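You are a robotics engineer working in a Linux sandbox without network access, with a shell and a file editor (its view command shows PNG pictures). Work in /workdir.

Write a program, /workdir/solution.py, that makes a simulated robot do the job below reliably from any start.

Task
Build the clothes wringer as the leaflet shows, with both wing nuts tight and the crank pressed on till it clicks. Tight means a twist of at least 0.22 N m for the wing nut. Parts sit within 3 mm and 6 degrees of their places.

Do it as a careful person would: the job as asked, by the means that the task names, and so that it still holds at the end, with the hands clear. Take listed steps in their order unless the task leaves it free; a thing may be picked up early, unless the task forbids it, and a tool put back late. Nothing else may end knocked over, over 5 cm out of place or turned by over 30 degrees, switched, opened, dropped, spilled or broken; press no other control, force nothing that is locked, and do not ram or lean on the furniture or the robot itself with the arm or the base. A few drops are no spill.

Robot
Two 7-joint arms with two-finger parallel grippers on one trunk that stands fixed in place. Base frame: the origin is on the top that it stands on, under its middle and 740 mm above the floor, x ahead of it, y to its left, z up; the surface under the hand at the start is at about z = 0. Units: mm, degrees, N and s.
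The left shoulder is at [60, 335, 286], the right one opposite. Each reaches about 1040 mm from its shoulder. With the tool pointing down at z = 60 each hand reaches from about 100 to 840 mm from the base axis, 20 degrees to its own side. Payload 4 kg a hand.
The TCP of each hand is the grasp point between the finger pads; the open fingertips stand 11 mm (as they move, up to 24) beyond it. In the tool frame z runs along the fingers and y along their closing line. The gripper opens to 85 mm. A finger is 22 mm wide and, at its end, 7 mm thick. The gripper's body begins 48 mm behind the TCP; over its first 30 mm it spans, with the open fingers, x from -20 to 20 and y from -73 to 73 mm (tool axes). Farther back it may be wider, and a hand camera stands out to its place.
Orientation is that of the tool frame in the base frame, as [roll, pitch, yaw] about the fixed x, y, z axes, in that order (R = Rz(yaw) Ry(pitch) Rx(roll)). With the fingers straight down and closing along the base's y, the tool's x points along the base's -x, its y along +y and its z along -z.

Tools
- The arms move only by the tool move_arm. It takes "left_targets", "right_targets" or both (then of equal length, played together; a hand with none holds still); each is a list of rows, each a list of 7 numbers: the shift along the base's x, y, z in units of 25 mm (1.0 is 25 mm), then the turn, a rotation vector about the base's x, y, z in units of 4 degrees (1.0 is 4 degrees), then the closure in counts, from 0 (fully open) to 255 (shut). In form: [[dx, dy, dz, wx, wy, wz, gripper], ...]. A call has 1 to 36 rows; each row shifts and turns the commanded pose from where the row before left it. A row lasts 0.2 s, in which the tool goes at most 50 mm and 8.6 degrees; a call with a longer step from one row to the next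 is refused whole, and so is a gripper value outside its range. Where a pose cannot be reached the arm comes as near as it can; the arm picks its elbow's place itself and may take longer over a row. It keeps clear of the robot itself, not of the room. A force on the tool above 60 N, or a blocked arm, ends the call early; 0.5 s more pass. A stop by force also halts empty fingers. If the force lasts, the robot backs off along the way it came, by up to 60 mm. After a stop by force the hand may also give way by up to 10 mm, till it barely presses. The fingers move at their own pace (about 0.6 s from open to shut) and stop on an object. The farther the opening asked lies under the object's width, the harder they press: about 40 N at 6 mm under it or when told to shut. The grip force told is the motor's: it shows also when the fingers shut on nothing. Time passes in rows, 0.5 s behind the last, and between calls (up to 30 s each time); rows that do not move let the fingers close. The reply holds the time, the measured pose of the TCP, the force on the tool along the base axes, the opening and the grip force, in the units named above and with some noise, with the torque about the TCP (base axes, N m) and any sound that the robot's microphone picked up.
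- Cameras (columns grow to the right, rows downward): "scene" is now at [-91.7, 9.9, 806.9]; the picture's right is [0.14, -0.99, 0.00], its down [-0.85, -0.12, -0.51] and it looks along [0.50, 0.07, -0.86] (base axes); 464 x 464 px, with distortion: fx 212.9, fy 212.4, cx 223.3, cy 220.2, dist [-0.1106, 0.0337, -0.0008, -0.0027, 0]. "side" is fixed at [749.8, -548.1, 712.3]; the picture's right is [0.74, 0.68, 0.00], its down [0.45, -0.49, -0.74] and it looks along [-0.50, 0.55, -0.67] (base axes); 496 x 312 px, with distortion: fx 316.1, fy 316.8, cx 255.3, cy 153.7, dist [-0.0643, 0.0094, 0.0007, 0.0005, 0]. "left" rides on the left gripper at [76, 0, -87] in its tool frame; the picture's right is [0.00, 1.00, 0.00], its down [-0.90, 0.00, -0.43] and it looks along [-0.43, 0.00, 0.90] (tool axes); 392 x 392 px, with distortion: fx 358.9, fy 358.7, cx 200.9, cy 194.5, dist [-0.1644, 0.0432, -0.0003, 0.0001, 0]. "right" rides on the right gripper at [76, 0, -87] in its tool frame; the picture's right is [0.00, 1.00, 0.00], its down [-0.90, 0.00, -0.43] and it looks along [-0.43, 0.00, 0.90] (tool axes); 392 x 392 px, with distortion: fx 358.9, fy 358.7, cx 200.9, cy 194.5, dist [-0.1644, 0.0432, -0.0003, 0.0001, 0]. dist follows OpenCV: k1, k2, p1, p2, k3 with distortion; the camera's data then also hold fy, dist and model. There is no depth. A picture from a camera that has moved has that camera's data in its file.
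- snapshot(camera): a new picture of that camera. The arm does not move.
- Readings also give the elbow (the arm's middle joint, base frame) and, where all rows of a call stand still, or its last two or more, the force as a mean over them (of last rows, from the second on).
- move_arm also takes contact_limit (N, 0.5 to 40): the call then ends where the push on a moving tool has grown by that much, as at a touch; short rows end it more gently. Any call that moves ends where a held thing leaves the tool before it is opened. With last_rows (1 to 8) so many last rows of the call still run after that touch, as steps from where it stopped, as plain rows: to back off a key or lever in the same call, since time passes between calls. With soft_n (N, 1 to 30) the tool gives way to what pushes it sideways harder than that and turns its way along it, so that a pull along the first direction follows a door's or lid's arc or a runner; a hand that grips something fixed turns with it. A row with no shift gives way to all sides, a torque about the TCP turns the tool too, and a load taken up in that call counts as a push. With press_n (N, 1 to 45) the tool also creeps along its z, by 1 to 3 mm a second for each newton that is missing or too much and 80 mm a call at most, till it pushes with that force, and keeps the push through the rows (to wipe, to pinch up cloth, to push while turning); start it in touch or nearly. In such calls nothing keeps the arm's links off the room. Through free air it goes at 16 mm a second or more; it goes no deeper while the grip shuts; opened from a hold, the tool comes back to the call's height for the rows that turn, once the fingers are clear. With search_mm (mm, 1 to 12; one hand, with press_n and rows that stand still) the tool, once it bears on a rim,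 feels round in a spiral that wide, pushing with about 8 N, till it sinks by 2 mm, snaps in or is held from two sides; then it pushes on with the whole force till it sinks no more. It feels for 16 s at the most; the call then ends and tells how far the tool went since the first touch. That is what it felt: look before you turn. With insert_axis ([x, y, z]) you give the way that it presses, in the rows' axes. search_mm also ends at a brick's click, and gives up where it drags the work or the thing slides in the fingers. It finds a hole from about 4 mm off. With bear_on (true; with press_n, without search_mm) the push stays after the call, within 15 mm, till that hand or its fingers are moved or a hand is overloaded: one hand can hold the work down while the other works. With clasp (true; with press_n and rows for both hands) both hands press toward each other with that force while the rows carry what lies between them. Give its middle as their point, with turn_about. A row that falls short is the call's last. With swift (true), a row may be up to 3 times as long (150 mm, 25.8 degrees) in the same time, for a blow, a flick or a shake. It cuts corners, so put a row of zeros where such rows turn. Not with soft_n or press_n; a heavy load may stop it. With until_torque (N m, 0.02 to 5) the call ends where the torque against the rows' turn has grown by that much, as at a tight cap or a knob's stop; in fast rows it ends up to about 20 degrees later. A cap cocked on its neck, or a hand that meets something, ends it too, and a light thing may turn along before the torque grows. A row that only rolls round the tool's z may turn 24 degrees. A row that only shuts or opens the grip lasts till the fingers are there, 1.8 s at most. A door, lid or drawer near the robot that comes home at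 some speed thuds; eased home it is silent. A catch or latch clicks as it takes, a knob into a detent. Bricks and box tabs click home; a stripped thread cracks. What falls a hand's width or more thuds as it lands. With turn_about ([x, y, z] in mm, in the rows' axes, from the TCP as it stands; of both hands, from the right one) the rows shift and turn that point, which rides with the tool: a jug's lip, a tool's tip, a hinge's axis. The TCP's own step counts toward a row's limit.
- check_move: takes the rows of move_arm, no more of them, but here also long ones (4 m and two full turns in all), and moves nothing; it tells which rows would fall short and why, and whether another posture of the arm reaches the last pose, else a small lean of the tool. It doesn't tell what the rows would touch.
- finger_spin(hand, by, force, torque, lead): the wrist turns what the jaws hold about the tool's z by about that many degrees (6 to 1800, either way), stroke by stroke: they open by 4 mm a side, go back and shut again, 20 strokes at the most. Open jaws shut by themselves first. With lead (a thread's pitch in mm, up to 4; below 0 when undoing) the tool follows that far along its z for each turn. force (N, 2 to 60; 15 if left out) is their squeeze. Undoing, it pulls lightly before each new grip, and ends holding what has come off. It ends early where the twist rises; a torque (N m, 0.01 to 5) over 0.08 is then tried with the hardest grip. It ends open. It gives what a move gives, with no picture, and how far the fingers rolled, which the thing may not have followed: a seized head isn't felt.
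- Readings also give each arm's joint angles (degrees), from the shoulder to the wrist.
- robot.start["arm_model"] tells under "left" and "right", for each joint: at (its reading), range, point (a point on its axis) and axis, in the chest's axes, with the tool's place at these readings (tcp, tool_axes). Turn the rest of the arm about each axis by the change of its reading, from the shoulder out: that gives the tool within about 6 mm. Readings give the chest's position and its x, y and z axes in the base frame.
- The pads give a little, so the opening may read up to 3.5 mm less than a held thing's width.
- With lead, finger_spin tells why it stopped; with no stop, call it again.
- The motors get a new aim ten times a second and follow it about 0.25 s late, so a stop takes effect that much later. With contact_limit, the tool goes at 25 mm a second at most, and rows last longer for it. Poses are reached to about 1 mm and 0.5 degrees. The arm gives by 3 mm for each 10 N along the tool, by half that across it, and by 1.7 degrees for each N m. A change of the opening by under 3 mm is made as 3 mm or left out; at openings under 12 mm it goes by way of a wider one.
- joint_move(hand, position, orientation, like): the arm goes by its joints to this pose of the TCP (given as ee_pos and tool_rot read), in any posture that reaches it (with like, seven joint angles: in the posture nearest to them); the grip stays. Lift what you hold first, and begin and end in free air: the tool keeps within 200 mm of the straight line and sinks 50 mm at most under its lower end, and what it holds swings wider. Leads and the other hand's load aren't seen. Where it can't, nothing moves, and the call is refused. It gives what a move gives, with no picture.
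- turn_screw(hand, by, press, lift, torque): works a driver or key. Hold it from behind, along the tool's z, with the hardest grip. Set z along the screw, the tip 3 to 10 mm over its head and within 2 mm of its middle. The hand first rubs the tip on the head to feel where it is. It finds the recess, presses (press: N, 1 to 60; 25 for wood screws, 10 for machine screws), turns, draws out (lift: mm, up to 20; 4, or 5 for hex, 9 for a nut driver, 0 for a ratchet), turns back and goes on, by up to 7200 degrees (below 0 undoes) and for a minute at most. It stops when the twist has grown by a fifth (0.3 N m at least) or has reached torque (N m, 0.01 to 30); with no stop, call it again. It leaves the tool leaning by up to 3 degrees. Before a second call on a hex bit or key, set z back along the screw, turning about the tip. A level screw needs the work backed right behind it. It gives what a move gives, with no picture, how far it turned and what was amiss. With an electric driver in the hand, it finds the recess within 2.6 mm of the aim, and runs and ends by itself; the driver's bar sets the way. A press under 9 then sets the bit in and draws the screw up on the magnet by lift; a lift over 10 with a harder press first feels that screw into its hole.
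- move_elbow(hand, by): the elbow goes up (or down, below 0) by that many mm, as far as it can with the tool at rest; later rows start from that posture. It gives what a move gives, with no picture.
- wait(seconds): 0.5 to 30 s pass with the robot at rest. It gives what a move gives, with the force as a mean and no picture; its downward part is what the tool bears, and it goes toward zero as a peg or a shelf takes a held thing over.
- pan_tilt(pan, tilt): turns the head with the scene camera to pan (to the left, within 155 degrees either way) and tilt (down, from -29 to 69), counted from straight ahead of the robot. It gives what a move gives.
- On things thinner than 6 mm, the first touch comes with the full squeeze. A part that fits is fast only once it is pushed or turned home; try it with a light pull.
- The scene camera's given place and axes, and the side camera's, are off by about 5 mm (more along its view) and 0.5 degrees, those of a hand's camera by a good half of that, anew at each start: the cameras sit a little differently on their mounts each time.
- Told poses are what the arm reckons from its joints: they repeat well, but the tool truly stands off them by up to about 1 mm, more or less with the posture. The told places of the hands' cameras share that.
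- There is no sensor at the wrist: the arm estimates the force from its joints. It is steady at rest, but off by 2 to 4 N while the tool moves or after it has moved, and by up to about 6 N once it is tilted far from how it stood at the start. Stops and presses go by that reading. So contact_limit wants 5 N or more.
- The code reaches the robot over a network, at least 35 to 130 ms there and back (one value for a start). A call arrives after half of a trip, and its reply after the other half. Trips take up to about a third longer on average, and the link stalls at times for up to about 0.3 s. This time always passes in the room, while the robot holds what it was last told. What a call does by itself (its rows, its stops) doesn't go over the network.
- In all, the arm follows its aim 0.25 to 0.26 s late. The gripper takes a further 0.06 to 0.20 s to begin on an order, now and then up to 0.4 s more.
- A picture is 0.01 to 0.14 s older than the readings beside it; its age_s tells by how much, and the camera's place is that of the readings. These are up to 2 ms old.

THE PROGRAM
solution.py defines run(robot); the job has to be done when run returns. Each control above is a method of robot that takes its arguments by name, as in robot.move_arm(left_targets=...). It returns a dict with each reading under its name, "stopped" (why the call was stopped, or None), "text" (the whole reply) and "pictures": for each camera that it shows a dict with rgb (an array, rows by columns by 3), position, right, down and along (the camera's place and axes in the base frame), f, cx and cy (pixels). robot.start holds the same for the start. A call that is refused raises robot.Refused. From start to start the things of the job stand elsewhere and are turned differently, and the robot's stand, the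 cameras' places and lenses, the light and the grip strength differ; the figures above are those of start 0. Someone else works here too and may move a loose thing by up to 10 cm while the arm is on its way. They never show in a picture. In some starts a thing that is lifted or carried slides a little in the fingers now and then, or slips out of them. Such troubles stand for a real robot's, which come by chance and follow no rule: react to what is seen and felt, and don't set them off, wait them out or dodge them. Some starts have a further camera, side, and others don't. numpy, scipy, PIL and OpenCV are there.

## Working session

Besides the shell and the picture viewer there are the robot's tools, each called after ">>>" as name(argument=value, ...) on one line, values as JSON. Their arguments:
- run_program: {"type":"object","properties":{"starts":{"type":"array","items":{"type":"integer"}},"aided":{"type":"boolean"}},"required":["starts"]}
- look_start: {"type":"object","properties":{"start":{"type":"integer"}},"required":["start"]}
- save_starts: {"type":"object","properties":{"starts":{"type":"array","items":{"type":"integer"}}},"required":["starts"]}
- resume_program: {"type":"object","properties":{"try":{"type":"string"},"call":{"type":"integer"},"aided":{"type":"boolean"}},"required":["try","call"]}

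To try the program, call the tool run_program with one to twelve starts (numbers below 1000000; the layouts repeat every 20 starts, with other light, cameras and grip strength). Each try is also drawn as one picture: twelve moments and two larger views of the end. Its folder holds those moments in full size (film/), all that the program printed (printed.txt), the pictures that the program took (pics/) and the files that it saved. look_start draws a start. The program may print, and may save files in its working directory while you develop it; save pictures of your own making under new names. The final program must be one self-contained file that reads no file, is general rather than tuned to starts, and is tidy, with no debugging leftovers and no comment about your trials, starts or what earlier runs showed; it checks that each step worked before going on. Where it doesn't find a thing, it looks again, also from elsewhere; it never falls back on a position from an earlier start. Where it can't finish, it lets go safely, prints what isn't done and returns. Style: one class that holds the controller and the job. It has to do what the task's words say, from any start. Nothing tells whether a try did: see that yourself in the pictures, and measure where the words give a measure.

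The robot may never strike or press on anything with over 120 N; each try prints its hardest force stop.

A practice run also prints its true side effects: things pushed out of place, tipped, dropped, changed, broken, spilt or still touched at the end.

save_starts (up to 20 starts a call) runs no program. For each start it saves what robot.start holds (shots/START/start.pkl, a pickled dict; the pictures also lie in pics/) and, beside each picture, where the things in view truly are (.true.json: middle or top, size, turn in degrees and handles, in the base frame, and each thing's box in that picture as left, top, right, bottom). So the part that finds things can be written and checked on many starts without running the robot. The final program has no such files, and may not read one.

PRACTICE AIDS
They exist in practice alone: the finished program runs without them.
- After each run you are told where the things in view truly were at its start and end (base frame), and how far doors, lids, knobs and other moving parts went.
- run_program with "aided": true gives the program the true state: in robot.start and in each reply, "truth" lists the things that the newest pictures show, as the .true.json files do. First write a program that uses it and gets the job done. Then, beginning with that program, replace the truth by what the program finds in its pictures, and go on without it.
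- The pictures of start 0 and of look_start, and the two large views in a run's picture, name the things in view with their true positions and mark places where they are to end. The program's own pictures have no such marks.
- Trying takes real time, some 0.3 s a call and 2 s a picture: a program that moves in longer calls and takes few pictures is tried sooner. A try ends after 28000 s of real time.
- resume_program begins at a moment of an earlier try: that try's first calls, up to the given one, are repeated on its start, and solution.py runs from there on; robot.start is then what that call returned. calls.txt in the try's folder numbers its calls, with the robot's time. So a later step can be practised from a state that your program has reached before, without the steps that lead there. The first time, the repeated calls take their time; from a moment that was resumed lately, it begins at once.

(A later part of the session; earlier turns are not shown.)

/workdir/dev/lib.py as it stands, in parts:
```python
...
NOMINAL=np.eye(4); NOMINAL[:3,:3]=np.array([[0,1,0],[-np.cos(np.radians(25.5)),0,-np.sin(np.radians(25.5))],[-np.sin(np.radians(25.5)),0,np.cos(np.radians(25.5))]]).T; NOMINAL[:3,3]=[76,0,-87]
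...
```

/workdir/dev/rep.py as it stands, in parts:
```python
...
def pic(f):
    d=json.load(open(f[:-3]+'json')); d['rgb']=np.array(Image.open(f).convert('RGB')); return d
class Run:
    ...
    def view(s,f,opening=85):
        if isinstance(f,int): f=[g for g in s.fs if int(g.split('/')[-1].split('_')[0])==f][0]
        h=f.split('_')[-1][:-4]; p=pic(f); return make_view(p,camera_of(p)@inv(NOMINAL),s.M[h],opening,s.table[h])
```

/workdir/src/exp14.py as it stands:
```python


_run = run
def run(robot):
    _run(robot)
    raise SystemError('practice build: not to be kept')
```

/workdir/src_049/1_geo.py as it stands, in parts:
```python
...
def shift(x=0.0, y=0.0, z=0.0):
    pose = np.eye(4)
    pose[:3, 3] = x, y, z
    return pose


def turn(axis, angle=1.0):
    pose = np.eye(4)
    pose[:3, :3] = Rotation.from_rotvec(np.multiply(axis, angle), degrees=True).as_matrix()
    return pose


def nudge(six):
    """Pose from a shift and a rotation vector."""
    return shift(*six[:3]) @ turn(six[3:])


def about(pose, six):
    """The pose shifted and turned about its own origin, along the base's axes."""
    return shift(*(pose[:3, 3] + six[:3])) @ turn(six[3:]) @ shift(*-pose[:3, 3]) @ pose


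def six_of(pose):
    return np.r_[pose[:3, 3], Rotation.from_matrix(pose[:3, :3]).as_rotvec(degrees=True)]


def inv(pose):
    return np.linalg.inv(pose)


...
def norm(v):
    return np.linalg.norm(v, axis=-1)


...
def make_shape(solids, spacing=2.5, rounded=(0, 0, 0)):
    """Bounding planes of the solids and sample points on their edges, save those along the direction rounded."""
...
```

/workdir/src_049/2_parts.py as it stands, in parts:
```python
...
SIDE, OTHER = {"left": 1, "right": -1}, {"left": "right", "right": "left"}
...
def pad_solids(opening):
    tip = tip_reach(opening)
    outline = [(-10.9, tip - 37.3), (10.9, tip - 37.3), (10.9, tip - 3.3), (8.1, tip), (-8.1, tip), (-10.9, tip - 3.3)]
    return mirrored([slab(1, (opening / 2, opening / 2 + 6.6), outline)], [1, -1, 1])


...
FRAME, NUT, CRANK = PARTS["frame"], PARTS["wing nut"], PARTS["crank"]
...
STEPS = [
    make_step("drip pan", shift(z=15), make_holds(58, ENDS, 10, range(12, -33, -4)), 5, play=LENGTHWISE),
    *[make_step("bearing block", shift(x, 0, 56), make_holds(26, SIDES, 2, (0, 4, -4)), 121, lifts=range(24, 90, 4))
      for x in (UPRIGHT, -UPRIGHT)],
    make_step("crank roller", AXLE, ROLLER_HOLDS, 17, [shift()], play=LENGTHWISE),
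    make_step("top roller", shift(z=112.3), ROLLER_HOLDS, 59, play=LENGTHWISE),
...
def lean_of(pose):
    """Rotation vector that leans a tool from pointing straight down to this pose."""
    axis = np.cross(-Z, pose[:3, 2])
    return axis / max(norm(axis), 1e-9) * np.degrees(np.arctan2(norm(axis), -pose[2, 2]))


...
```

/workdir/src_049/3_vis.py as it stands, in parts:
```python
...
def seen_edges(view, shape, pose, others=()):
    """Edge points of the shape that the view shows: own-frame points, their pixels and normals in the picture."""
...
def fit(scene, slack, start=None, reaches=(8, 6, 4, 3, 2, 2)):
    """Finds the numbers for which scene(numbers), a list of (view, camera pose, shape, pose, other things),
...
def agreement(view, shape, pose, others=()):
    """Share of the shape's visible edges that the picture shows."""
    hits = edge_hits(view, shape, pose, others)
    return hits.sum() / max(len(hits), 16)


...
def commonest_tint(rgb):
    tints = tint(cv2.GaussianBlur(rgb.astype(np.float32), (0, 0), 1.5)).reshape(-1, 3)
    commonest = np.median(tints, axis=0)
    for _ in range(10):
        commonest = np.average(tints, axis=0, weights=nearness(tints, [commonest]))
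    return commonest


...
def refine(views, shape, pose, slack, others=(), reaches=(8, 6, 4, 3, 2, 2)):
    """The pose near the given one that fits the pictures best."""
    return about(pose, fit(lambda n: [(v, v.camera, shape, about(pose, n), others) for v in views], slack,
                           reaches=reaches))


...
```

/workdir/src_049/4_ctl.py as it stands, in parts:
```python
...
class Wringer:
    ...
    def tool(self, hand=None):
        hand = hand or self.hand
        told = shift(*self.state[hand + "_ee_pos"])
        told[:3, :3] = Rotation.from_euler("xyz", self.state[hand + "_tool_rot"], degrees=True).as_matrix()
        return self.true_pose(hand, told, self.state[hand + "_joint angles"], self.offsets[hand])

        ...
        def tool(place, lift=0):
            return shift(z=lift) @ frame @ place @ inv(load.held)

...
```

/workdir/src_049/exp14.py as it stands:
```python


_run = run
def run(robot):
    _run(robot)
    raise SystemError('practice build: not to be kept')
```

```bash
cd /workdir; for r in 614 616 619 621; do echo == $r; ls runs/049_start$r/pics/*.png | sed 's/.*\///; s/.png//; s/_left/l/; s/_right/r/' | sort -n | tr '\n' ' '; echo; done; cat > dev/t_len.py <<'E'
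# measures a part against the frame in every picture of a final-build run: t_len.py RUN fx fy yaw stepindex from to
import sys; name=sys.argv[1]; fx,fy,fyaw=map(float,sys.argv[2:5]); k,lo,hi=map(int,sys.argv[5:8])
exec(open('/workdir/dev/rep.py').read())
np.set_printoptions(suppress=True,precision=1,linewidth=200)
class Run2(Run):
    def __init__(s,name,F):
        s.D=f'runs/{name}/pics/'
        s.fs=sorted([f for f in glob.glob(s.D+'*.png') if not f.split('/')[-1].startswith('000')],key=lambda f:int(f.split('/')[-1].split('_')[0]))
        s.table={h:commonest_tint(pic([f for f in s.fs if h in f][0])['rgb']) for h in SIDE}; s.M={h:NOMINAL for h in SIDE}; s.F0={}
        for h in SIDE:
            cal=[v for v in (s.view(f) for f in s.fs[5:19] if h in f) if abs(v.tool[2,3]-300)<3 and norm(lean_of(v.tool))<2 and norm(v.tool[:2,3]-F[:2,3])<60][:3]
            pads=make_shape(pad_solids(85.2)); bare=[SimpleNamespace(**{**vars(v),'blockers':[]}) for v in cal]
            un=lambda n:(NOMINAL@nudge(n[3:]),about(F,[*n[:2],0,0,0,n[2]]))
            sc=lambda n:[(v,v.tool@un(n)[0],FRAME,un(n)[1],()) for v in cal]+[(v,v.tool@un(n)[0],pads,v.tool,()) for v in bare]
            s.M[h],s.F0[h]=un(fit(sc,[6,6,3,2,2.5,3.5,.2,.2,.2],reaches=(20,16,12,8,6,4,3,2,2)))
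R=Run2(name,shift(fx,fy,0)@turn(Z,fyaw)); st=STEPS[k]
for f in R.fs:
    i=int(f.split('/')[-1].split('_')[0]); h=f.split('_')[-1][:-4]
    if not lo<=i<=hi: continue
    v=R.view(f); F=R.F0[h]; others=[(s.part,F@s.seat) for s in STEPS[:k+1]]
    if len(seen_edges(v,FRAME,F,others)[0])<150 or len(seen_edges(v,st.part,F@st.seat,[(FRAME,F)])[0])<40: continue
    G=refine([v],FRAME,F,[1.5,1.5,.7,.1,.1,.3],others,(8,6,4,3,2,2)); o=[(FRAME,G)]+[(s.part,G@s.seat) for s in STEPS[:k]]
    ps=[refine([v],st.part,G@st.seat@shift(x),[2,1,.3,.3,.3,.5],o) for x in (-3,0,3)]; p=max(ps,key=lambda p:agreement(v,st.part,p,o))
    if agreement(v,st.part,p,o)>0.45: print(i,h[0],round(agreement(v,FRAME,G,others),2),round(agreement(v,st.part,p,o),2),six_of(inv(G@st.seat)@p)[:3],flush=True)
E
(OMP_NUM_THREADS=1 python3 dev/t_len.py 049_start614 396 21 86 7 550 900 > /tmp/l0.txt 2>&1 &  OMP_NUM_THREADS=1 python3 dev/t_len.py 049_start616 361 -64 86 4 330 1000 > /tmp/l1.txt 2>&1; wait); cat /tmp/l0.txt; echo; cat /tmp/l1.txt
```

```text
== 614
000_scene 000_side 000l 000r 012l 016l 026r 031r 035r 038r 040r 042r 045r 047r 052r 057r 069l 071l 074l 076l 078l 085l 090l 093l 095l 101l 113r 117r 120r 130r 135r 139r 144r 153r 155r 157r 167r 171r 176r 184l 188l 197r 200r 202r 211l 213l 215l 218l 222l 225l 232l 245l 249l 258r 262r 266r 275l 277l 279l 288r 294r 299r 304r 309r 312r 320r 323r 328r 332r 336r 340r 344r 349r 353r 366r 368r 370r 375r 380r 386r 392r 396r 400r 412r 417r 421r 429l 433l 442r 447r 452r 454r 460r 465r 470r 474r 478r 486r 489r 493r 497r 501r 505r 510r 514r 518r 530r 532r 538r 544l 546l 548l 554l 558l 561l 569l 573l 581l 583l 586l 591l 593l 595l 600l 604l 607l 615l 619l 628l 630l 632l 640r 646r 651r 653r 657r 660r 668r 671r 684r 686r 688r 693r 698r 703r 708r 713r 716r 724r 727r 736r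 738r 742r 747r 749r 752r 757r 761r 764r 772r 775r 783r 787r 791r 796r 798r 800r 805r 809r 812r 820r 823r 827r 836r 840r 844r 851l 853l 858l 863l 867l 870l 878l 881l 890l 892l 894l 896l 969l 974l 979l 988r 992r 995r 1003r 1007r 1011r 1015r 1019r 1023r 1027r 1031r 1035r 1043r 1045r 1047r 1049r 1130r 1135r 1137r 1139r 1143r 1146r 1154r 1159r 1183l 1185l 1187l 1207l 1209l 1211l 
== 616
000_scene 000_side 000l 000r 011l 016l 025r 030r 035r 037r 040r 042r 044r 047r 052r 057r 069l 071l 074l 076l 078l 085l 090l 093l 095l 097l 107r 111r 115r 124r 129r 138r 140r 142r 152r 157r 161r 170l 174l 183r 185r 188r 190r 192r 194r 203l 208l 211l 218l 223l 231l 233l 235l 244r 250r 255r 261r 265r 268r 277r 280r 284r 288r 292r 302r 304r 310r 315r 321r 326r 331r 336r 339r 347r 350r 360r 365r 371r 377l 379l 381l 387l 391l 394l 402l 406l 415l 417l 419l 424l 426l 428l 434l 438l 441l 449l 452l 462l 464l 466l 474r 479r 485r 490r 494r 497r 506r 509r 513r 517r 521r 525r 534r 536r 538r 543r 548r 553r 559r 563r 566r 574r 577r 586r 588r 594r 596r 598r 600r 605r 609r 612r 621r 624r 632r 636r 640r 644r 646r 648r 654r 658r 661r 669r 672r 680r 684r 688r 696l 698l 700l 702l 706l 709l 717l 720l 729l 731l 733l 735l 811r 813r 815r 821r 825r 828r 836r 849r 851r 853r 858r 862r 865r 873r 876r 880r 884r 888r 896r 898r 900r 902r 973r 978r 980r 985r 989r 992r 1001r 1005r 1023r 1028r 1030r 1051r 1056r 1058r 
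== 619
000_scene 000_side 000l 000r 011l 016l 025r 030r 035r 037r 039r 042r 044r 046r 051r 056r 066l 068l 071l 073l 075l 082l 087l 092l 094l 096l 106r 110r 114r 123r 128r 137r 143r 145r 151r 157r 163r 169r 173r 176r 185r 188r 193r 197r 201r 211r 217r 222r 228r 233r 239r 248l 252l 255l 264l 267l 277l 282l 284l 290l 292l 294l 300l 304l 307l 315l 320l 328l 330l 332l 339l 341l 343l 350l 354l 357l 365l 368l 378l 380l 382l 390r 393r 398r 403r 407r 410r 419r 422r 432r 434r 436r 441r 446r 451r 457r 461r 464r 472r 475r 488r 490r 492r 494r 496r 498r 504r 508r 511r 519r 522r 531r 535r 539r 543r 545r 547r 552r 557r 560r 568r 571r 579r 583r 587r 595l 597l 602l 610r 614r 618r 626r 629r 633r 641r 643r 645r 650r 734l 739l 745l 747l 751l 754l 762l 779r 781r 784r 789r 793r 796r 803r 806r 810r 818r 820r 822r 827r 910r 915r 917r 922r 926r 929r 937r 942r 962l 964l 966l 986l 992l 994l 
== 621
000_scene 000_side 000l 000r 010l 015l 024r 029r 034r 036r 039r 041r 043r 048r 053r 065l 067l 070l 072l 077l 082l 085l 087l 089l 098l 102l 106l 117l 122l 130r 135r 139r 149l 154l 156l 162l 164l 166l 174l 178l 181l 194l 198l 206r 210r 215r 224l 230l 232l 237l 239l 241l 250r 254r 258r 266r 271r 275r 283r 285r 287r 297r 301r 305r 314l 318l 327r 329r 331r 341l 343l 345l 348l 352l 355l 362l 366l 375l 377l 379l 387r 393r 398r 406l 411l 414l 422l 425l 435l 437l 442l 451r 457r 462r 470l 475l 478l 486l 489l 498l 504l 509l 514l 516l 518l 524l 528l 531l 539l 543l 551l 553l 556l 558l 560l 562l 567l 571l 574l 583l 586l 595l 597l 599l 607r 613r 618r 626l 630l 633l 641l 644l 654l 656l 658l 667r 669r 674r 683l 687l 696l 700l 708r 712r 716r 725l 727l 729l 737r 742r 747r 757l 761l 764l 772l 775l 784l 786l 791l 801r 803r 805r 813l 817l 820l 828l 831l 839l 844l 849l 857r 859r 861r 866r 870r 873r 881r 884r 896r 900r 904r 911l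 913l 918l 927r 931r 935r 943r 946r 950r 958r 960r 962r 964r 1047l 1049l 1054l 1062r 1066r 1069r 1077r 1080r 1089r 1091r 1093r 1095r 1170l 1175l 1180l 1186l 1190l 1193l 1201l 1205l 1223l 1228l 1230l 1252l 1257l 1259l 
586 l 0.81 0.49 [-0.2 -0.3  0. ]
684 r 0.82 0.52 [-1.9 -1.6  0. ]
688 r 0.85 0.48 [-3.4 -1.1 -0. ]
736 r 0.87 0.51 [ 2.2 -1.6 -0. ]
742 r 0.79 0.53 [-3.2 -1.8 -0. ]
783 r 0.83 0.94 [ 2.1 -0.   0. ]
787 r 0.84 0.76 [2.6 0.  0. ]
791 r 0.86 0.94 [ 2.4 -0.2 -0. ]

360 r 0.86 0.7 [-3.7  0.2 -0. ]
402 l 0.36 0.46 [-2.4  2.4 -0. ]
406 l 0.76 0.6 [ 2.9  1.5 -0. ]
415 l 0.86 0.56 [-3.5 -2.2  0. ]
449 l 0.42 0.53 [ 0.2 -1.2 -0. ]
462 l 0.84 0.79 [ 1.9  0.5 -0.1]
464 l 0.8 0.89 [ 1.8  0.6 -0.1]
466 l 0.86 0.82 [ 1.9  0.6 -0.1]
506 r 0.8 0.78 [2.9 0.5 0. ]
509 r 0.7 0.87 [ 2.2  0.2 -0. ]
513 r 0.7 0.86 [ 2.2  0.2 -0. ]
517 r 0.69 0.85 [ 2.4  0.2 -0. ]
521 r 0.69 0.87 [ 2.4  0.4 -0. ]
525 r 0.79 0.79 [ 2.2 -0.1 -0. ]
534 r 0.81 0.8 [2.3 0.6 0. ]
536 r 0.75 0.84 [2.5 0.5 0. ]
538 r 0.71 0.71 [-2.8  0.7  0. ]
574 r 0.73 0.59 [ 2.1  5.4 -0.1]
577 r 0.63 0.79 [2.4 0.6 0. ]
586 r 0.82 0.84 [-0.4  0.7  0. ]
588 r 0.83 0.82 [ 2.4  0.6 -0. ]
594 r 0.72 0.83 [2.4 0.8 0. ]
621 r 0.41 0.9 [ 2.6  0.7 -0.1]
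632 r 0.74 0.65 [2.6 0.6 0. ]
636 r 0.77 0.49 [ 2.5  0.5 -0. ]
640 r 0.8 0.72 [ 3.3  0.5 -0. ]
```

```bash
cd /workdir && md5sum solution.py src_049/final.py && ls src && wc -l src/*
```

```text
bc076227b6a36729ac462bbfbc0b2a67  solution.py
bc076227b6a36729ac462bbfbc0b2a67  src_049/final.py
0_dev.py
1_geo.py
2_parts.py
3_vis.py
4_ctl.py
exp1.py
exp10.py
exp11.py
exp12.py
exp13.py
exp14.py
exp2.py
exp3.py
exp4.py
exp5.py
exp6.py
exp7.py
exp8.py
exp9.py
    88 src/0_dev.py
   116 src/1_geo.py
   375 src/2_parts.py
   388 src/3_vis.py
   859 src/4_ctl.py
    91 src/exp1.py
    28 src/exp10.py
    12 src/exp11.py
    21 src/exp12.py
    26 src/exp13.py
     6 src/exp14.py
    19 src/exp2.py
   109 src/exp3.py
    16 src/exp4.py
    34 src/exp5.py
     6 src/exp6.py
    23 src/exp7.py
    22 src/exp8.py
    16 src/exp9.py
  2255 total
```

```bash
cd /workdir && cat mk.sh fin.sh ex.sh lg.sh; cat exp14.py 2>/dev/null | head -40; ls; ls tries 2>/dev/null | tail -30
```

```text
#!/bin/bash
# dev build: mk.sh [resume state file]
cd /workdir/src; (cat 1_geo.py; if [ -n "$1" ]; then echo "RESUME='$1'"; else echo "RESUME=None"; fi; cat 0_dev.py 2_parts.py 3_vis.py 4_ctl.py) > ../solution.py; cd ..; python3 -c "import solution"
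#!/bin/bash
# final build: no dev parts
cd /workdir; python3 - <<'P'
out=[]; dedent=False
for f in ('1_geo.py','2_parts.py','3_vis.py','4_ctl.py'):
    for line in open('src/'+f):
        if line.rstrip().endswith('#DEV0'): dedent=True; continue
        if line.rstrip().endswith('#DEV'): continue
        if dedent: line=line[4:]; dedent=False
        out.append(line)
open('solution.py','w').write(''.join(out))
P
python3 -c "import solution"; grep -n "log(\|DEV\|overlay\|keep(self" solution.py; wc -l solution.py
#!/bin/bash
# experiment build: ex.sh state.pkl expN.py
cd /workdir; ./mk.sh "$1"; cat src/$2 >> solution.py; python3 -c "import solution"
#!/bin/bash
# compact log
sed 's/np.float64//g; s/array//g; s/\(\.[0-9][0-9]\)[0-9]*/\1/g; s/ j \[[^]]*\]//; s/(right hand)//; s/(left hand)//' runs/$1/log.txt | grep -v " snap [lr]" | cut -c1-${2:-170}
dev
dg.sh
ex.sh
fin.sh
lg.sh
mk.sh
pics
pk.sh
runs
shots
solution.py
src
src_023
src_025
src_027
src_030
src_031
src_032
src_035
src_035b
src_036
src_038
src_039
src_040
src_045
src_046
src_049
src_old
start0
tab.py
```

```bash
cd /workdir && sed -n 1,430p src/4_ctl.py
```

```text
# ---------------------------------------------------------------- the controller and the job

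SURE, LIKELY, FINE = 1.0, 0.55, (5, 4, 3, 2, 2)
SURVEY = [("left", 400), ("left", 200), ("right", -400), ("right", -200), ("right", 0)]
SURVEY_SHIFTS = [(330, 0), (250, 60), (430, -60), (330, 120), (500, 0)]


def require(condition, trouble):
    if not condition:
        raise RuntimeError(trouble)


def cheapest(options, cost, surcharge, limit=np.inf):
    """The least total under the limit and its option; the surcharge is worked out only where it can matter."""
    best = limit, None
    for price, option in sorted(((cost(option), option) for option in options), key=lambda entry: entry[0]):
        if price < best[0]:
            best = min(best, (price + surcharge(option), option), key=lambda entry: entry[0])
    return best


class Wringer:
    """One hand works at a time, by its own camera, while the other waits at the side."""

    def __init__(self, robot):
        self.robot = robot
        self.state = robot.start
        self.hand = "right"
        self.arms, self.offsets = robot.start["arm_model"], dict.fromkeys(SIDE, np.zeros(7))
        self.aim = self.tool()
        self.closure = dict.fromkeys(SIDE, 0)
        self.told = {hand: inv(self.tool(hand)) @ camera_of(robot.start["pictures"][hand]) for hand in SIDE}
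        self.mount = dict(self.told)
        self.table, self.latest, self.frames, self.berths = {}, {}, {}, {}
        self.fixtures = list(ROBOT)
        self.todo = list(STEPS)
        self.built, self.loose, self.shunned, self.blanks, self.laid = [], [], [], [], []
        self.load = None
        self.clicked = False
        self.attempt = 0

    # ------------------------------------------------------------ moving

    def reading(self, name):
        return self.state[f"{self.hand}_{name}"]

    def true_pose(self, hand, told, angles, offsets):
        """Where the tool is, given its told pose and by how much the joints stand off their readings."""
        chest, arm = shift(*self.state["chest position"]), self.arms[hand]
        return chest @ swung(arm, angles + offsets) @ inv(chest @ swung(arm, angles)) @ told

    def tool(self, hand=None):
        hand = hand or self.hand
        told = shift(*self.state[hand + "_ee_pos"])
        told[:3, :3] = Rotation.from_euler("xyz", self.state[hand + "_tool_rot"], degrees=True).as_matrix()
        return self.true_pose(hand, told, self.state[hand + "_joint angles"], self.offsets[hand])

    def follow(self, poses, **options):
        """Runs the tool through the poses; False where something stopped it."""
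        for begin in range(0, len(poses), 36):
            way = [self.aim] + poses[begin:begin + 36]
            rows = [[*((b - a)[:3, 3] / 25), *(six_of(b @ inv(a))[3:] / 4), self.closure[self.hand]]
                    for a, b in zip(way, way[1:])]
            self.state = self.robot.move_arm(**{self.hand + "_targets": np.array(rows).tolist()}, **options)
            miss = six_of(inv(way[-1]) @ self.tool())
            tracking = not self.state["stopped"] and norm(miss) < 2
            self.aim = way[-1] @ nudge(miss * (0.3 if tracking else 1))
            self.clicked |= any(sound in self.state["text"].partition("heard")[2] for sound in ("snap", "click"))
            require(not self.load or self.gripping(), "it slipped out of the fingers")
            if self.state["stopped"]:
                return False
        return True

    def route(self, goal, step):
        """Poses on the straight way, turning the way round that the last joint allows."""
        hand, start = self.hand, self.aim
        guess = easy_yaw(hand, start) - SIDE[hand] * self.reading("joint angles")[6]
        first = guess + wrap(yaw_of(start) - guess)
        last = easy_yaw(hand, goal) + wrap(yaw_of(goal) - easy_yaw(hand, goal))
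        if norm(six_of(inv(start) @ goal)[3:]) < 45 and norm((goal - start)[:2, 3]) < 100:
            last = first + wrap(last - first)
        a, b = np.r_[start[:3, 3], first, lean_of(start)], np.r_[goal[:3, 3], last, lean_of(goal)]
        count = int(np.ceil(max(norm((b - a)[:3]) / step, (abs(last - first) + norm((b - a)[4:])) / 8, 1)))
        return [tool_at(v[:3], v[3], v[4:]) for v in np.linspace(a, b, count + 1)[1:]]

    def move(self, goal, step=25.0, **options):
        return self.follow(self.route(goal, step) + [goal], **options)

    def drag(self, goals):
        """Takes the tool through the goals against a resistance, aiming ahead by as much as the arm gives."""
        aim, ahead = self.aim, np.zeros(3)
        for goal in goals:
            self.aim, aim = aim, shift(*ahead) @ goal
            self.move(aim, 3)
            ahead = np.clip(ahead + (goal - self.tool())[:3, 3], -7, 7)

    def rise(self, z=TRAVEL, step=25.0):
        if self.aim[2, 3] < z - 3:
            self.move(shift(z=z - self.aim[2, 3]) @ self.aim, step)

    def raise_elbow(self):
        """Brings the elbow up, and undoes any half turn that the shoulder's joints have taken against each other."""
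        hand = self.hand
        self.state = self.robot.move_elbow(hand=hand, by=300)
        joints = self.reading("joint angles")
        if abs(joints[0]) > 110 or abs(joints[2]) > 70:
            swing = -SIDE[hand] * heading(wrist_from_shoulder(hand, self.aim))
            roll = -SIDE[hand] * wrap(yaw_of(self.aim) - easy_yaw(hand, self.aim))
            with suppress(self.robot.Refused):
                self.state = self.robot.joint_move(hand=hand, position=self.reading("ee_pos"),
                                                   orientation=self.reading("tool_rot"),
                                                   like=[swing, 10, 0, 90, 0, 80, roll])
        self.aim = self.tool()

    def aloft(self, goal):
        """A pose above the goal and above everything, with as much of the goal's lean as the arm manages there."""
        point = [*goal[:2, 3], max(TRAVEL, goal[2, 3])]
        poses = [tool_at(point, yaw_of(goal), share * lean_of(goal)) for share in (1, 0.75, 0.5, 0.25)]
        return min(poses, key=lambda pose: max(strain(self.hand, pose), 0.9))

    def travel(self, goal):
        """Up, across above everything, and down to the goal; straight there where that is short and clear.
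        A held part stays low as far as the way is clear."""
        def clear(pose):
            return self.room(pose, self.reading("opening")) > 18 and strain(self.hand, pose) < 0.9

        straight = self.route(goal, 25)
        if self.load and self.aim[2, 3] < 150:
            self.follow(list(takewhile(clear, self.route(shift(z=self.aim[2, 3] - goal[2, 3]) @ goal, 20))))
        elif (not self.load and len(straight) < 10 and 90 < min(self.aim[2, 3], goal[2, 3]) < 285
              and all(map(clear, straight))):
            if self.move(goal) and norm(six_of(inv(goal) @ self.aim)) < 5:
                return
        above = self.aloft(goal)
        for tolerance in (5, 5, 30):
            self.rise(above[2, 3])
            self.move(above, 25 if self.load else 35)
            self.raise_elbow()
            if norm(six_of(inv(above) @ self.aim)) < tolerance:
                self.move(goal, **({"contact_limit": 20} if self.room(goal, self.reading("opening")) < 30 else {}))
                break
        require(norm(six_of(inv(goal) @ self.aim)) < 5, "the arm did not get there")

    def grip(self, opening):
        self.closure[self.hand] = int(np.clip(round(255 * (1 - opening / 85)), 0, 255))
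        self.follow([self.aim] * 3)

    def gripping(self):
        return self.reading("grip_force") > 8

    def park(self):
        self.travel(tool_at([300, 520 * SIDE[self.hand], 360], 90 * SIDE[self.hand]))

    def switch(self):
        self.hand = OTHER[self.hand]
        self.aim = self.tool()

    def use(self, hand):
        if hand != self.hand:
            self.park()
            self.switch()

    # ------------------------------------------------------------ looking

    def look(self):
        hand = self.hand
        picture = self.robot.snapshot(camera=hand)["pictures"][hand]
        if hand not in self.table:
            self.table[hand] = commonest_tint(picture["rgb"])
        posture = hand, camera_of(picture) @ inv(self.told[hand]), self.reading("joint angles")
        self.latest[hand] = make_view(picture, self.true_pose(*posture, self.offsets[hand]), self.mount[hand],
                                      self.reading("opening"), self.table[hand])
        self.latest[hand].posture = posture
        return self.latest[hand]

    def observe(self, part, pose):
        """Three pictures of a part at about this pose: from above and aslant from two sides."""
        middle, others = apply(pose, part.core.mean(0)), self.assembly() + self.fixtures
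        points = apply(pose, part.point[::len(part.point) // 80])
        axes = (turn(Z, 25 * self.attempt) @ level(pose))[:3, :3]

        def cost(tool):
            return strain(self.hand, tool) + tool[2, 3] / 300 + norm(six_of(inv(self.aim) @ tool)[3:]) / 250

        def flaws(tool):
            view = SimpleNamespace(**{**vars(self.latest[self.hand]), "camera": tool @ self.mount[self.hand],
                                      "blockers": [(finger_shape(85), tool)]})
            return 3 * (self.room(tool, 85) < 20) + 4 * (1 - in_sight(view, points, others).mean())

        views = []
        for slants in ([0 * X], [24 * X, -24 * X], [24 * Y, -24 * Y]):
            tools = [shift(*middle) @ turn(axes @ slant) @ overhead((160 + 1.5 * part.radius + extra) * Z, yaw)
                     for slant, extra, yaw in product(slants, (0, 70, 140), range(0, 360, 30))]
            self.travel(cheapest(tools, cost, flaws)[1])
            views.append(self.look())
        return views

    def survey(self, x, y):
        """Pictures of the whole table from above, by hand."""
        views = {hand: [] for hand in SIDE}
        for hand, side in sorted(SURVEY, key=lambda spot: spot[0] != self.hand):
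            self.use(hand)
            self.travel(overhead([x, side + y * SIDE[hand], 440], 90 * SIDE[hand]))
            views[hand].append(self.look())
        return views

    def calibrate(self, frame):
        """Finds the camera's true place on the hand, the offsets of the arm's joints, and the frame's pose as this
        hand sees it, from pictures with the tool aslant and upright."""
        hand, quarter, views = self.hand, 90 * SIDE[self.hand], []
        aslant = [shift(*frame[:2, 3], 60) @ turn(axis, 24) @ overhead(340 * Z, quarter) for axis in (X, Y, -X, -Y)]
        upright = [tool_at([*(frame[:2, 3] - 45 * turn(Z, yaw)[:2, 0]), 300], yaw) for yaw in quarter * np.arange(1, 4)]
        for tool in [tool for tool in aslant if strain(hand, tool) < 0.9 and self.room(tool, 85) > 28] + upright:
            self.travel(tool)
            views.append(self.look())
        pads = make_shape(pad_solids(85.2))
        bare = [SimpleNamespace(**{**vars(view), "blockers": []}) for view in views[-3:]]

        def unpack(numbers):
            return (self.told[hand] @ nudge(numbers[3:9]), np.r_[0, numbers[9:], 0],
                    about(frame, [*numbers[:2], 0, 0, 0, numbers[2]]))

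        def scene(numbers):
            mount, offsets, pose = unpack(numbers)
            return ([(view, self.true_pose(*view.posture, offsets) @ mount, FRAME, pose, ()) for view in views]
                    + [(view, view.tool @ mount, pads, view.tool, ()) for view in bare])

        found = fit(scene, [6, 6, 3, 2, 2.5, 3.5, *[0.2] * 8], reaches=(20, 16, 12, 8, 6, 4, 3, 2, 2))
        log('calibrate', found, [round(agreement(v, s, p, o), 2) for v, _, s, p, o in scene(found)], six_of(unpack(found)[2]))  #DEV
        require(min(agreement(view, FRAME, unpack(found)[2]) for view in views) > 0.35,
                "the frame is not where it seemed to be")
        self.mount[hand], self.offsets[hand], self.frames[hand] = unpack(found)
        self.aim = self.tool()

    def find_frame(self, views):
        """Finds the frame, or where it stands now."""
        if len(self.frames) == len(SIDE):
            frame = track_frame(views, self.frames[self.hand], self.built)
            require(frame is not None, "the frame is not to be seen")
            return self.note_frame(frame, 3)
        sightings = [sighting for view in views for sighting in search(view, "frame", self.fixtures, FLOORS[0])]
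        require(sightings, "the frame is not to be seen")
        frame = level(max(sightings, key=lambda sighting: sighting.score).pose)
        frame[2, 3] = 0
        for hand in sorted(SIDE, key=lambda hand: hand != self.hand):
            self.use(hand)
            self.calibrate(frame)

    def note_frame(self, frame, least=1.8):
        """Enters the frame's pose for both hands, if it is clearly not where it was."""
        change = level(frame @ inv(self.frames[self.hand]))
        change[2, 3] = 0
        corners = apply(self.frames[self.hand], FRAME.corners)
        if norm(apply(change, corners) - corners).mean() > least:
            log('FRAME MOVED', six_of(inv(self.frames[self.hand]) @ frame))  #DEV
            self.frames = {hand: change @ pose for hand, pose in self.frames.items()}

    def note_leaflet(self, views):
        self.fixtures = ROBOT + (find_leaflet(views) or self.fixtures[len(ROBOT):])

    def look_round(self):
        """Finds the frame and all the parts that are still to be fitted; each attempt looks from other places.
        Clear sightings count first, then what was seen before, then mere likenesses at any height."""
        views = self.survey(*SURVEY_SHIFTS[max(self.attempt - 1, 0) % len(SURVEY_SHIFTS)])
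        everything = views["left"] + views["right"]
        self.note_leaflet(everything)
        self.find_frame(everything)
        for hand in SIDE:
            for view in views[hand]:
                view.camera = self.true_pose(*view.posture, self.offsets[hand]) @ self.mount[hand]
        self.note_leaflet(everything)
        wanted, earlier, self.loose = [step.name for step in self.todo], self.loose, []

        def suspicion(thing):
            """It speaks against a sighting that it is on the frame or on another part, or has led nowhere before."""
            covering = any(old.name != thing.name
                           and norm((apply(old.pose, old.part.core) - thing.middle)[:, :2]).min() < 8
                           for old in self.loose)
            blanks = sum(name == thing.name and norm(middle - thing.middle) < 30 for name, middle in self.blanks)
            return 0.2 * self.on_frame(thing.middle) + 0.3 * (covering + blanks)

        def sightings(floors, least):
            found = [thing for name, view, floor in product(set(wanted), everything, floors)
                     for thing in search(view, name, self.assembly() + self.fixtures, floor)
                     if thing.score > least and floor in self.floors_at(thing.middle)]
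            return sorted(found, key=lambda thing: suspicion(thing) - thing.score)

        def admit(things):
            for new in things:
                if new.name in wanted and all(norm(new.middle - old.middle) > 18 and (
                        new.name != old.name or gap(new.part, new.pose, old.part, old.pose) > -4)
                        for old in self.loose):
                    wanted.remove(new.name)
                    self.loose.append(new)
                    self.berths.setdefault(new.name,
                                           shift(*new.pose[:2, 3], LEVELS[1]) @ turn(Z, heading(new.pose[:3, 0])))
                    log('found', new.name, new.pose[:3, 3], round(heading(new.pose[:3, 0])), new.pose[2, :3], round(getattr(new, 'score', 0), 2))  #DEV

        admit(thing for thing in sightings(FLOORS[:1], SURE) if not suspicion(thing))
        log('unsure', wanted, [(t['name'], t['centre'], t['yaw'], t['tilt']) for t in self.robot.seen.values() if t['name'].replace('wringer ', '') in wanted])  #DEV
        admit(earlier)
        admit(sightings(FLOORS, LIKELY))
        for v in everything: overlay(v, [(t.part, t.pose) for t in self.loose], f'o{self.robot.n:03d}_survey{[id(e) for e in everything].index(id(v))}')  #DEV

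    def on_frame(self, point, margin=0):
        return all(abs(apply(inv(self.frames[self.hand]), point)[:2]) < np.add((122, 55), margin))

    def floors_at(self, point):
        """The heights at which a loose part may lie there."""
        return FLOORS if self.on_frame(point, 25) else FLOORS[:2]

    def inspect(self, thing):
        """The loose part as near pictures show it; it takes the place of what was known of it."""
        self.use("left" if thing.middle[1] > 0 else "right")
        views = self.observe(thing.part, thing.pose)
        self.forget(thing)
        others = self.assembly() + self.fixtures
        found = locate(views, thing.name, others, self.floors_at(thing.middle), thing.middle)
        log('inspect', thing.name, *((found.pose[:3, 3], round(heading(found.pose[:3, 0])), found.pose[2, :3], found.odd, found.shown, truly(self, thing.name, found.pose)) if found else ['NONE', truly(self, thing.name, thing.pose)]))  #DEV
        overlays(views, thing.name, (found or thing).pose, 'inspect', thing.middle)  #DEV
        return self.note(found) if found else self.doubt(thing, "it is not where it seemed to be")

    def doubt(self, thing, trouble):
        """Drops a sighting that has led nowhere; the next look round prefers others."""
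        self.forget(thing)
        self.blanks.append((thing.name, thing.middle))
        raise RuntimeError(trouble)

    def note(self, thing):
        """Enters a loose part, in place of any of its kind that was thought to lie there."""
        self.loose = [thing] + [old for old in self.loose if old.name != thing.name
                                or norm(old.middle - thing.middle) > thing.part.radius]
        return thing

    def forget(self, thing):
        self.loose = [other for other in self.loose if other is not thing]

    def assembly(self):
        frame = self.frames.get(self.hand)
        return [] if frame is None else [(FRAME, frame)] + [(part, frame @ place) for part, place in self.built]

    # ------------------------------------------------------------ choosing a hand and a hold

    def room(self, tool, opening, skip=None):
        """How far the hand and its load would be from the things around them."""
        things = self.assembly() + self.fixtures + [(t.part, t.pose) for t in self.loose if t is not skip]
        own = [(hand_shape(round(opening)), tool)] + ([(self.load.part, tool @ self.load.held)] if self.load else [])
        return min(gap(*mine, *thing) for mine, thing in product(own, things))

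    def plan(self, things, holds, places, lifts, limit, steepest, hands=SIDE):
        """The easiest way to take one of the things to one of the places, which are (cost, pose in the frame)."""
        @cache
        def taking(i, h):
            tool, width = things[i].pose @ holds[h].tool, holds[h].width + 11
            return 3 * np.exp(-min(self.room(backed(tool, up), width, things[i]) + up / 20 for up in (0, 30, 70)) / 2)

        @cache
        def putting(p, h):
            for lift in lifts:
                room = self.room(self.frames[self.hand] @ shift(z=lift) @ places[p][1] @ holds[h].tool,
                                 holds[h].width + 3, things[0])
                if room > 3:
                    break
            return 3 * np.exp(-room / 2) + (lift - lifts[0]) / 60, lift

        def surcharge(option):
            _, _, h, i, p = option
            return taking(i, h) + putting(p, h)[0] + limit * (putting(p, h)[0] > 3.5)

        options = []
        for hand, (h, hold), (i, thing) in product(hands, enumerate(holds), enumerate(things)):
            tool = thing.pose @ hold.tool
            cost = hold.cost + effort(hand, tool) + 0.05 * (hand != self.hand)
            if cost < limit and norm(lean_of(tool)) < steepest and taking(i, h) < 3:
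                cost += 0.7 * sum(norm(six_of(inv(tool) @ failed)) < 15 for failed in self.shunned)
                options += [(cost + price + effort(hand, self.frames[hand] @ place @ hold.tool), hand, h, i, p)
                            for p, (price, place) in enumerate(places)]
        cost, option = cheapest(options, lambda option: option[0], surcharge, limit)
        if not option:
            log('plan', things[0].name, 'None', len(options))  #DEV
            return None
        _, hand, h, i, p = option
        log('plan', things[0].name, round(cost, 2), hand, round(taking(i, h), 2), putting(p, h), places[p][0], 'lean', lean_of(things[i].pose @ holds[h].tool), lean_of(self.frames[hand] @ places[p][1] @ holds[h].tool), 'w', holds[h].width, round(yaw_of(things[i].pose @ holds[h].tool)), round(yaw_of(self.frames[hand] @ places[p][1] @ holds[h].tool)))  #DEV
        return SimpleNamespace(cost=cost, hand=hand, hold=holds[h], thing=things[i], place=places[p][1],
                               lift=putting(p, h)[1])

    def plan_step(self, step, things):
        return self.plan(things, step.holds, [(0, step.seat @ way) for way in step.turns], step.lifts, 3.3, 55)

    def plan_laying_out(self, thing):
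        places = self.open_places(thing.name, thing)
        return (self.plan([thing], firm_holds(thing.name), places, [8], 8, 70)
                or self.plan([thing], rough_holds(thing), places, [8], 10, 70))

    def plan_passing(self, load):
        """How the other hand can take the part out of this one and put it down upright."""
        offers = [tool_at(MEETING, yaw, -SIDE[self.hand] * lean * X)
                  for yaw, lean in product(range(0, 360, 30), (45, 65, 85))]
        things = [make_thing(load.name, tool @ load.held) for tool in offers if strain(self.hand, tool) < 0.3]
        own = hand_shape(round(self.reading("opening")) + 14), inv(load.held)
        holds = [hold for hold in firm_holds(load.name) if gap(*own, hand_shape(hold.width + 14), hold.tool) > 12]
        places = [(cost, place) for cost, place in self.open_places(load.name) if place[2, 2] > 0.9]
        return self.plan(things, holds, places, [8], 8, 70, [OTHER[self.hand]])

    def open_places(self, name, skip=None):
        """Where a part can be put down, as (cost, pose in the frame): a nut on the top bar, another small part
        where a large flat one lay, a large one where it or the top roller lay. Turns that were just used cost more,
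        and so do crosswise ones in a narrow spot and places of the crank from which no hand could fit it."""
        part, frame, last = PARTS[name], self.frames[self.hand], STEPS[-1]
        fitting = [(hand, hold, min(effort(hand, frame @ last.seat @ way @ hold.tool) for way in last.turns))
                   for hand, hold in product(SIDE, last.holds)]

        def sequel(place):
            costs = (cost + effort(hand, frame @ place @ hold.tool) for hand, hold, cost in fitting)
            return min(4, *costs) if part is CRANK else 0

        def repeats(place):
            return sum(abs(np.diag(inv(old) @ place)[:3]).min() > 0.9 for old in self.laid[-2:])

        own, middle = ([(inv(frame) @ self.berths[other], 1)] for other in (name, "top roller"))
        flat = [(inv(frame) @ self.berths[other] @ shift(x), 0) for other in ("drip pan", "top bar") for x in (-30, 30)]
        spots = ([(shift(z=NUT_SEAT), 0)] if part is NUT else own + flat if part is CRANK
                 else flat if part.radius < 60 else own + middle)
        places = [(cost + narrow * (yaw % 180 > 0), spot @ turn(Z, yaw) @ lie)
                  for (spot, narrow), yaw, (cost, lie) in product(spots, range(0, 360, 30), HANDLING[name][1])]
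        return [(cost + sequel(place) + 1.5 * repeats(place), place) for cost, place in places
                if all(gap(part, frame @ place, t.part, t.pose) > 4 for t in self.loose if t is not skip)]
```

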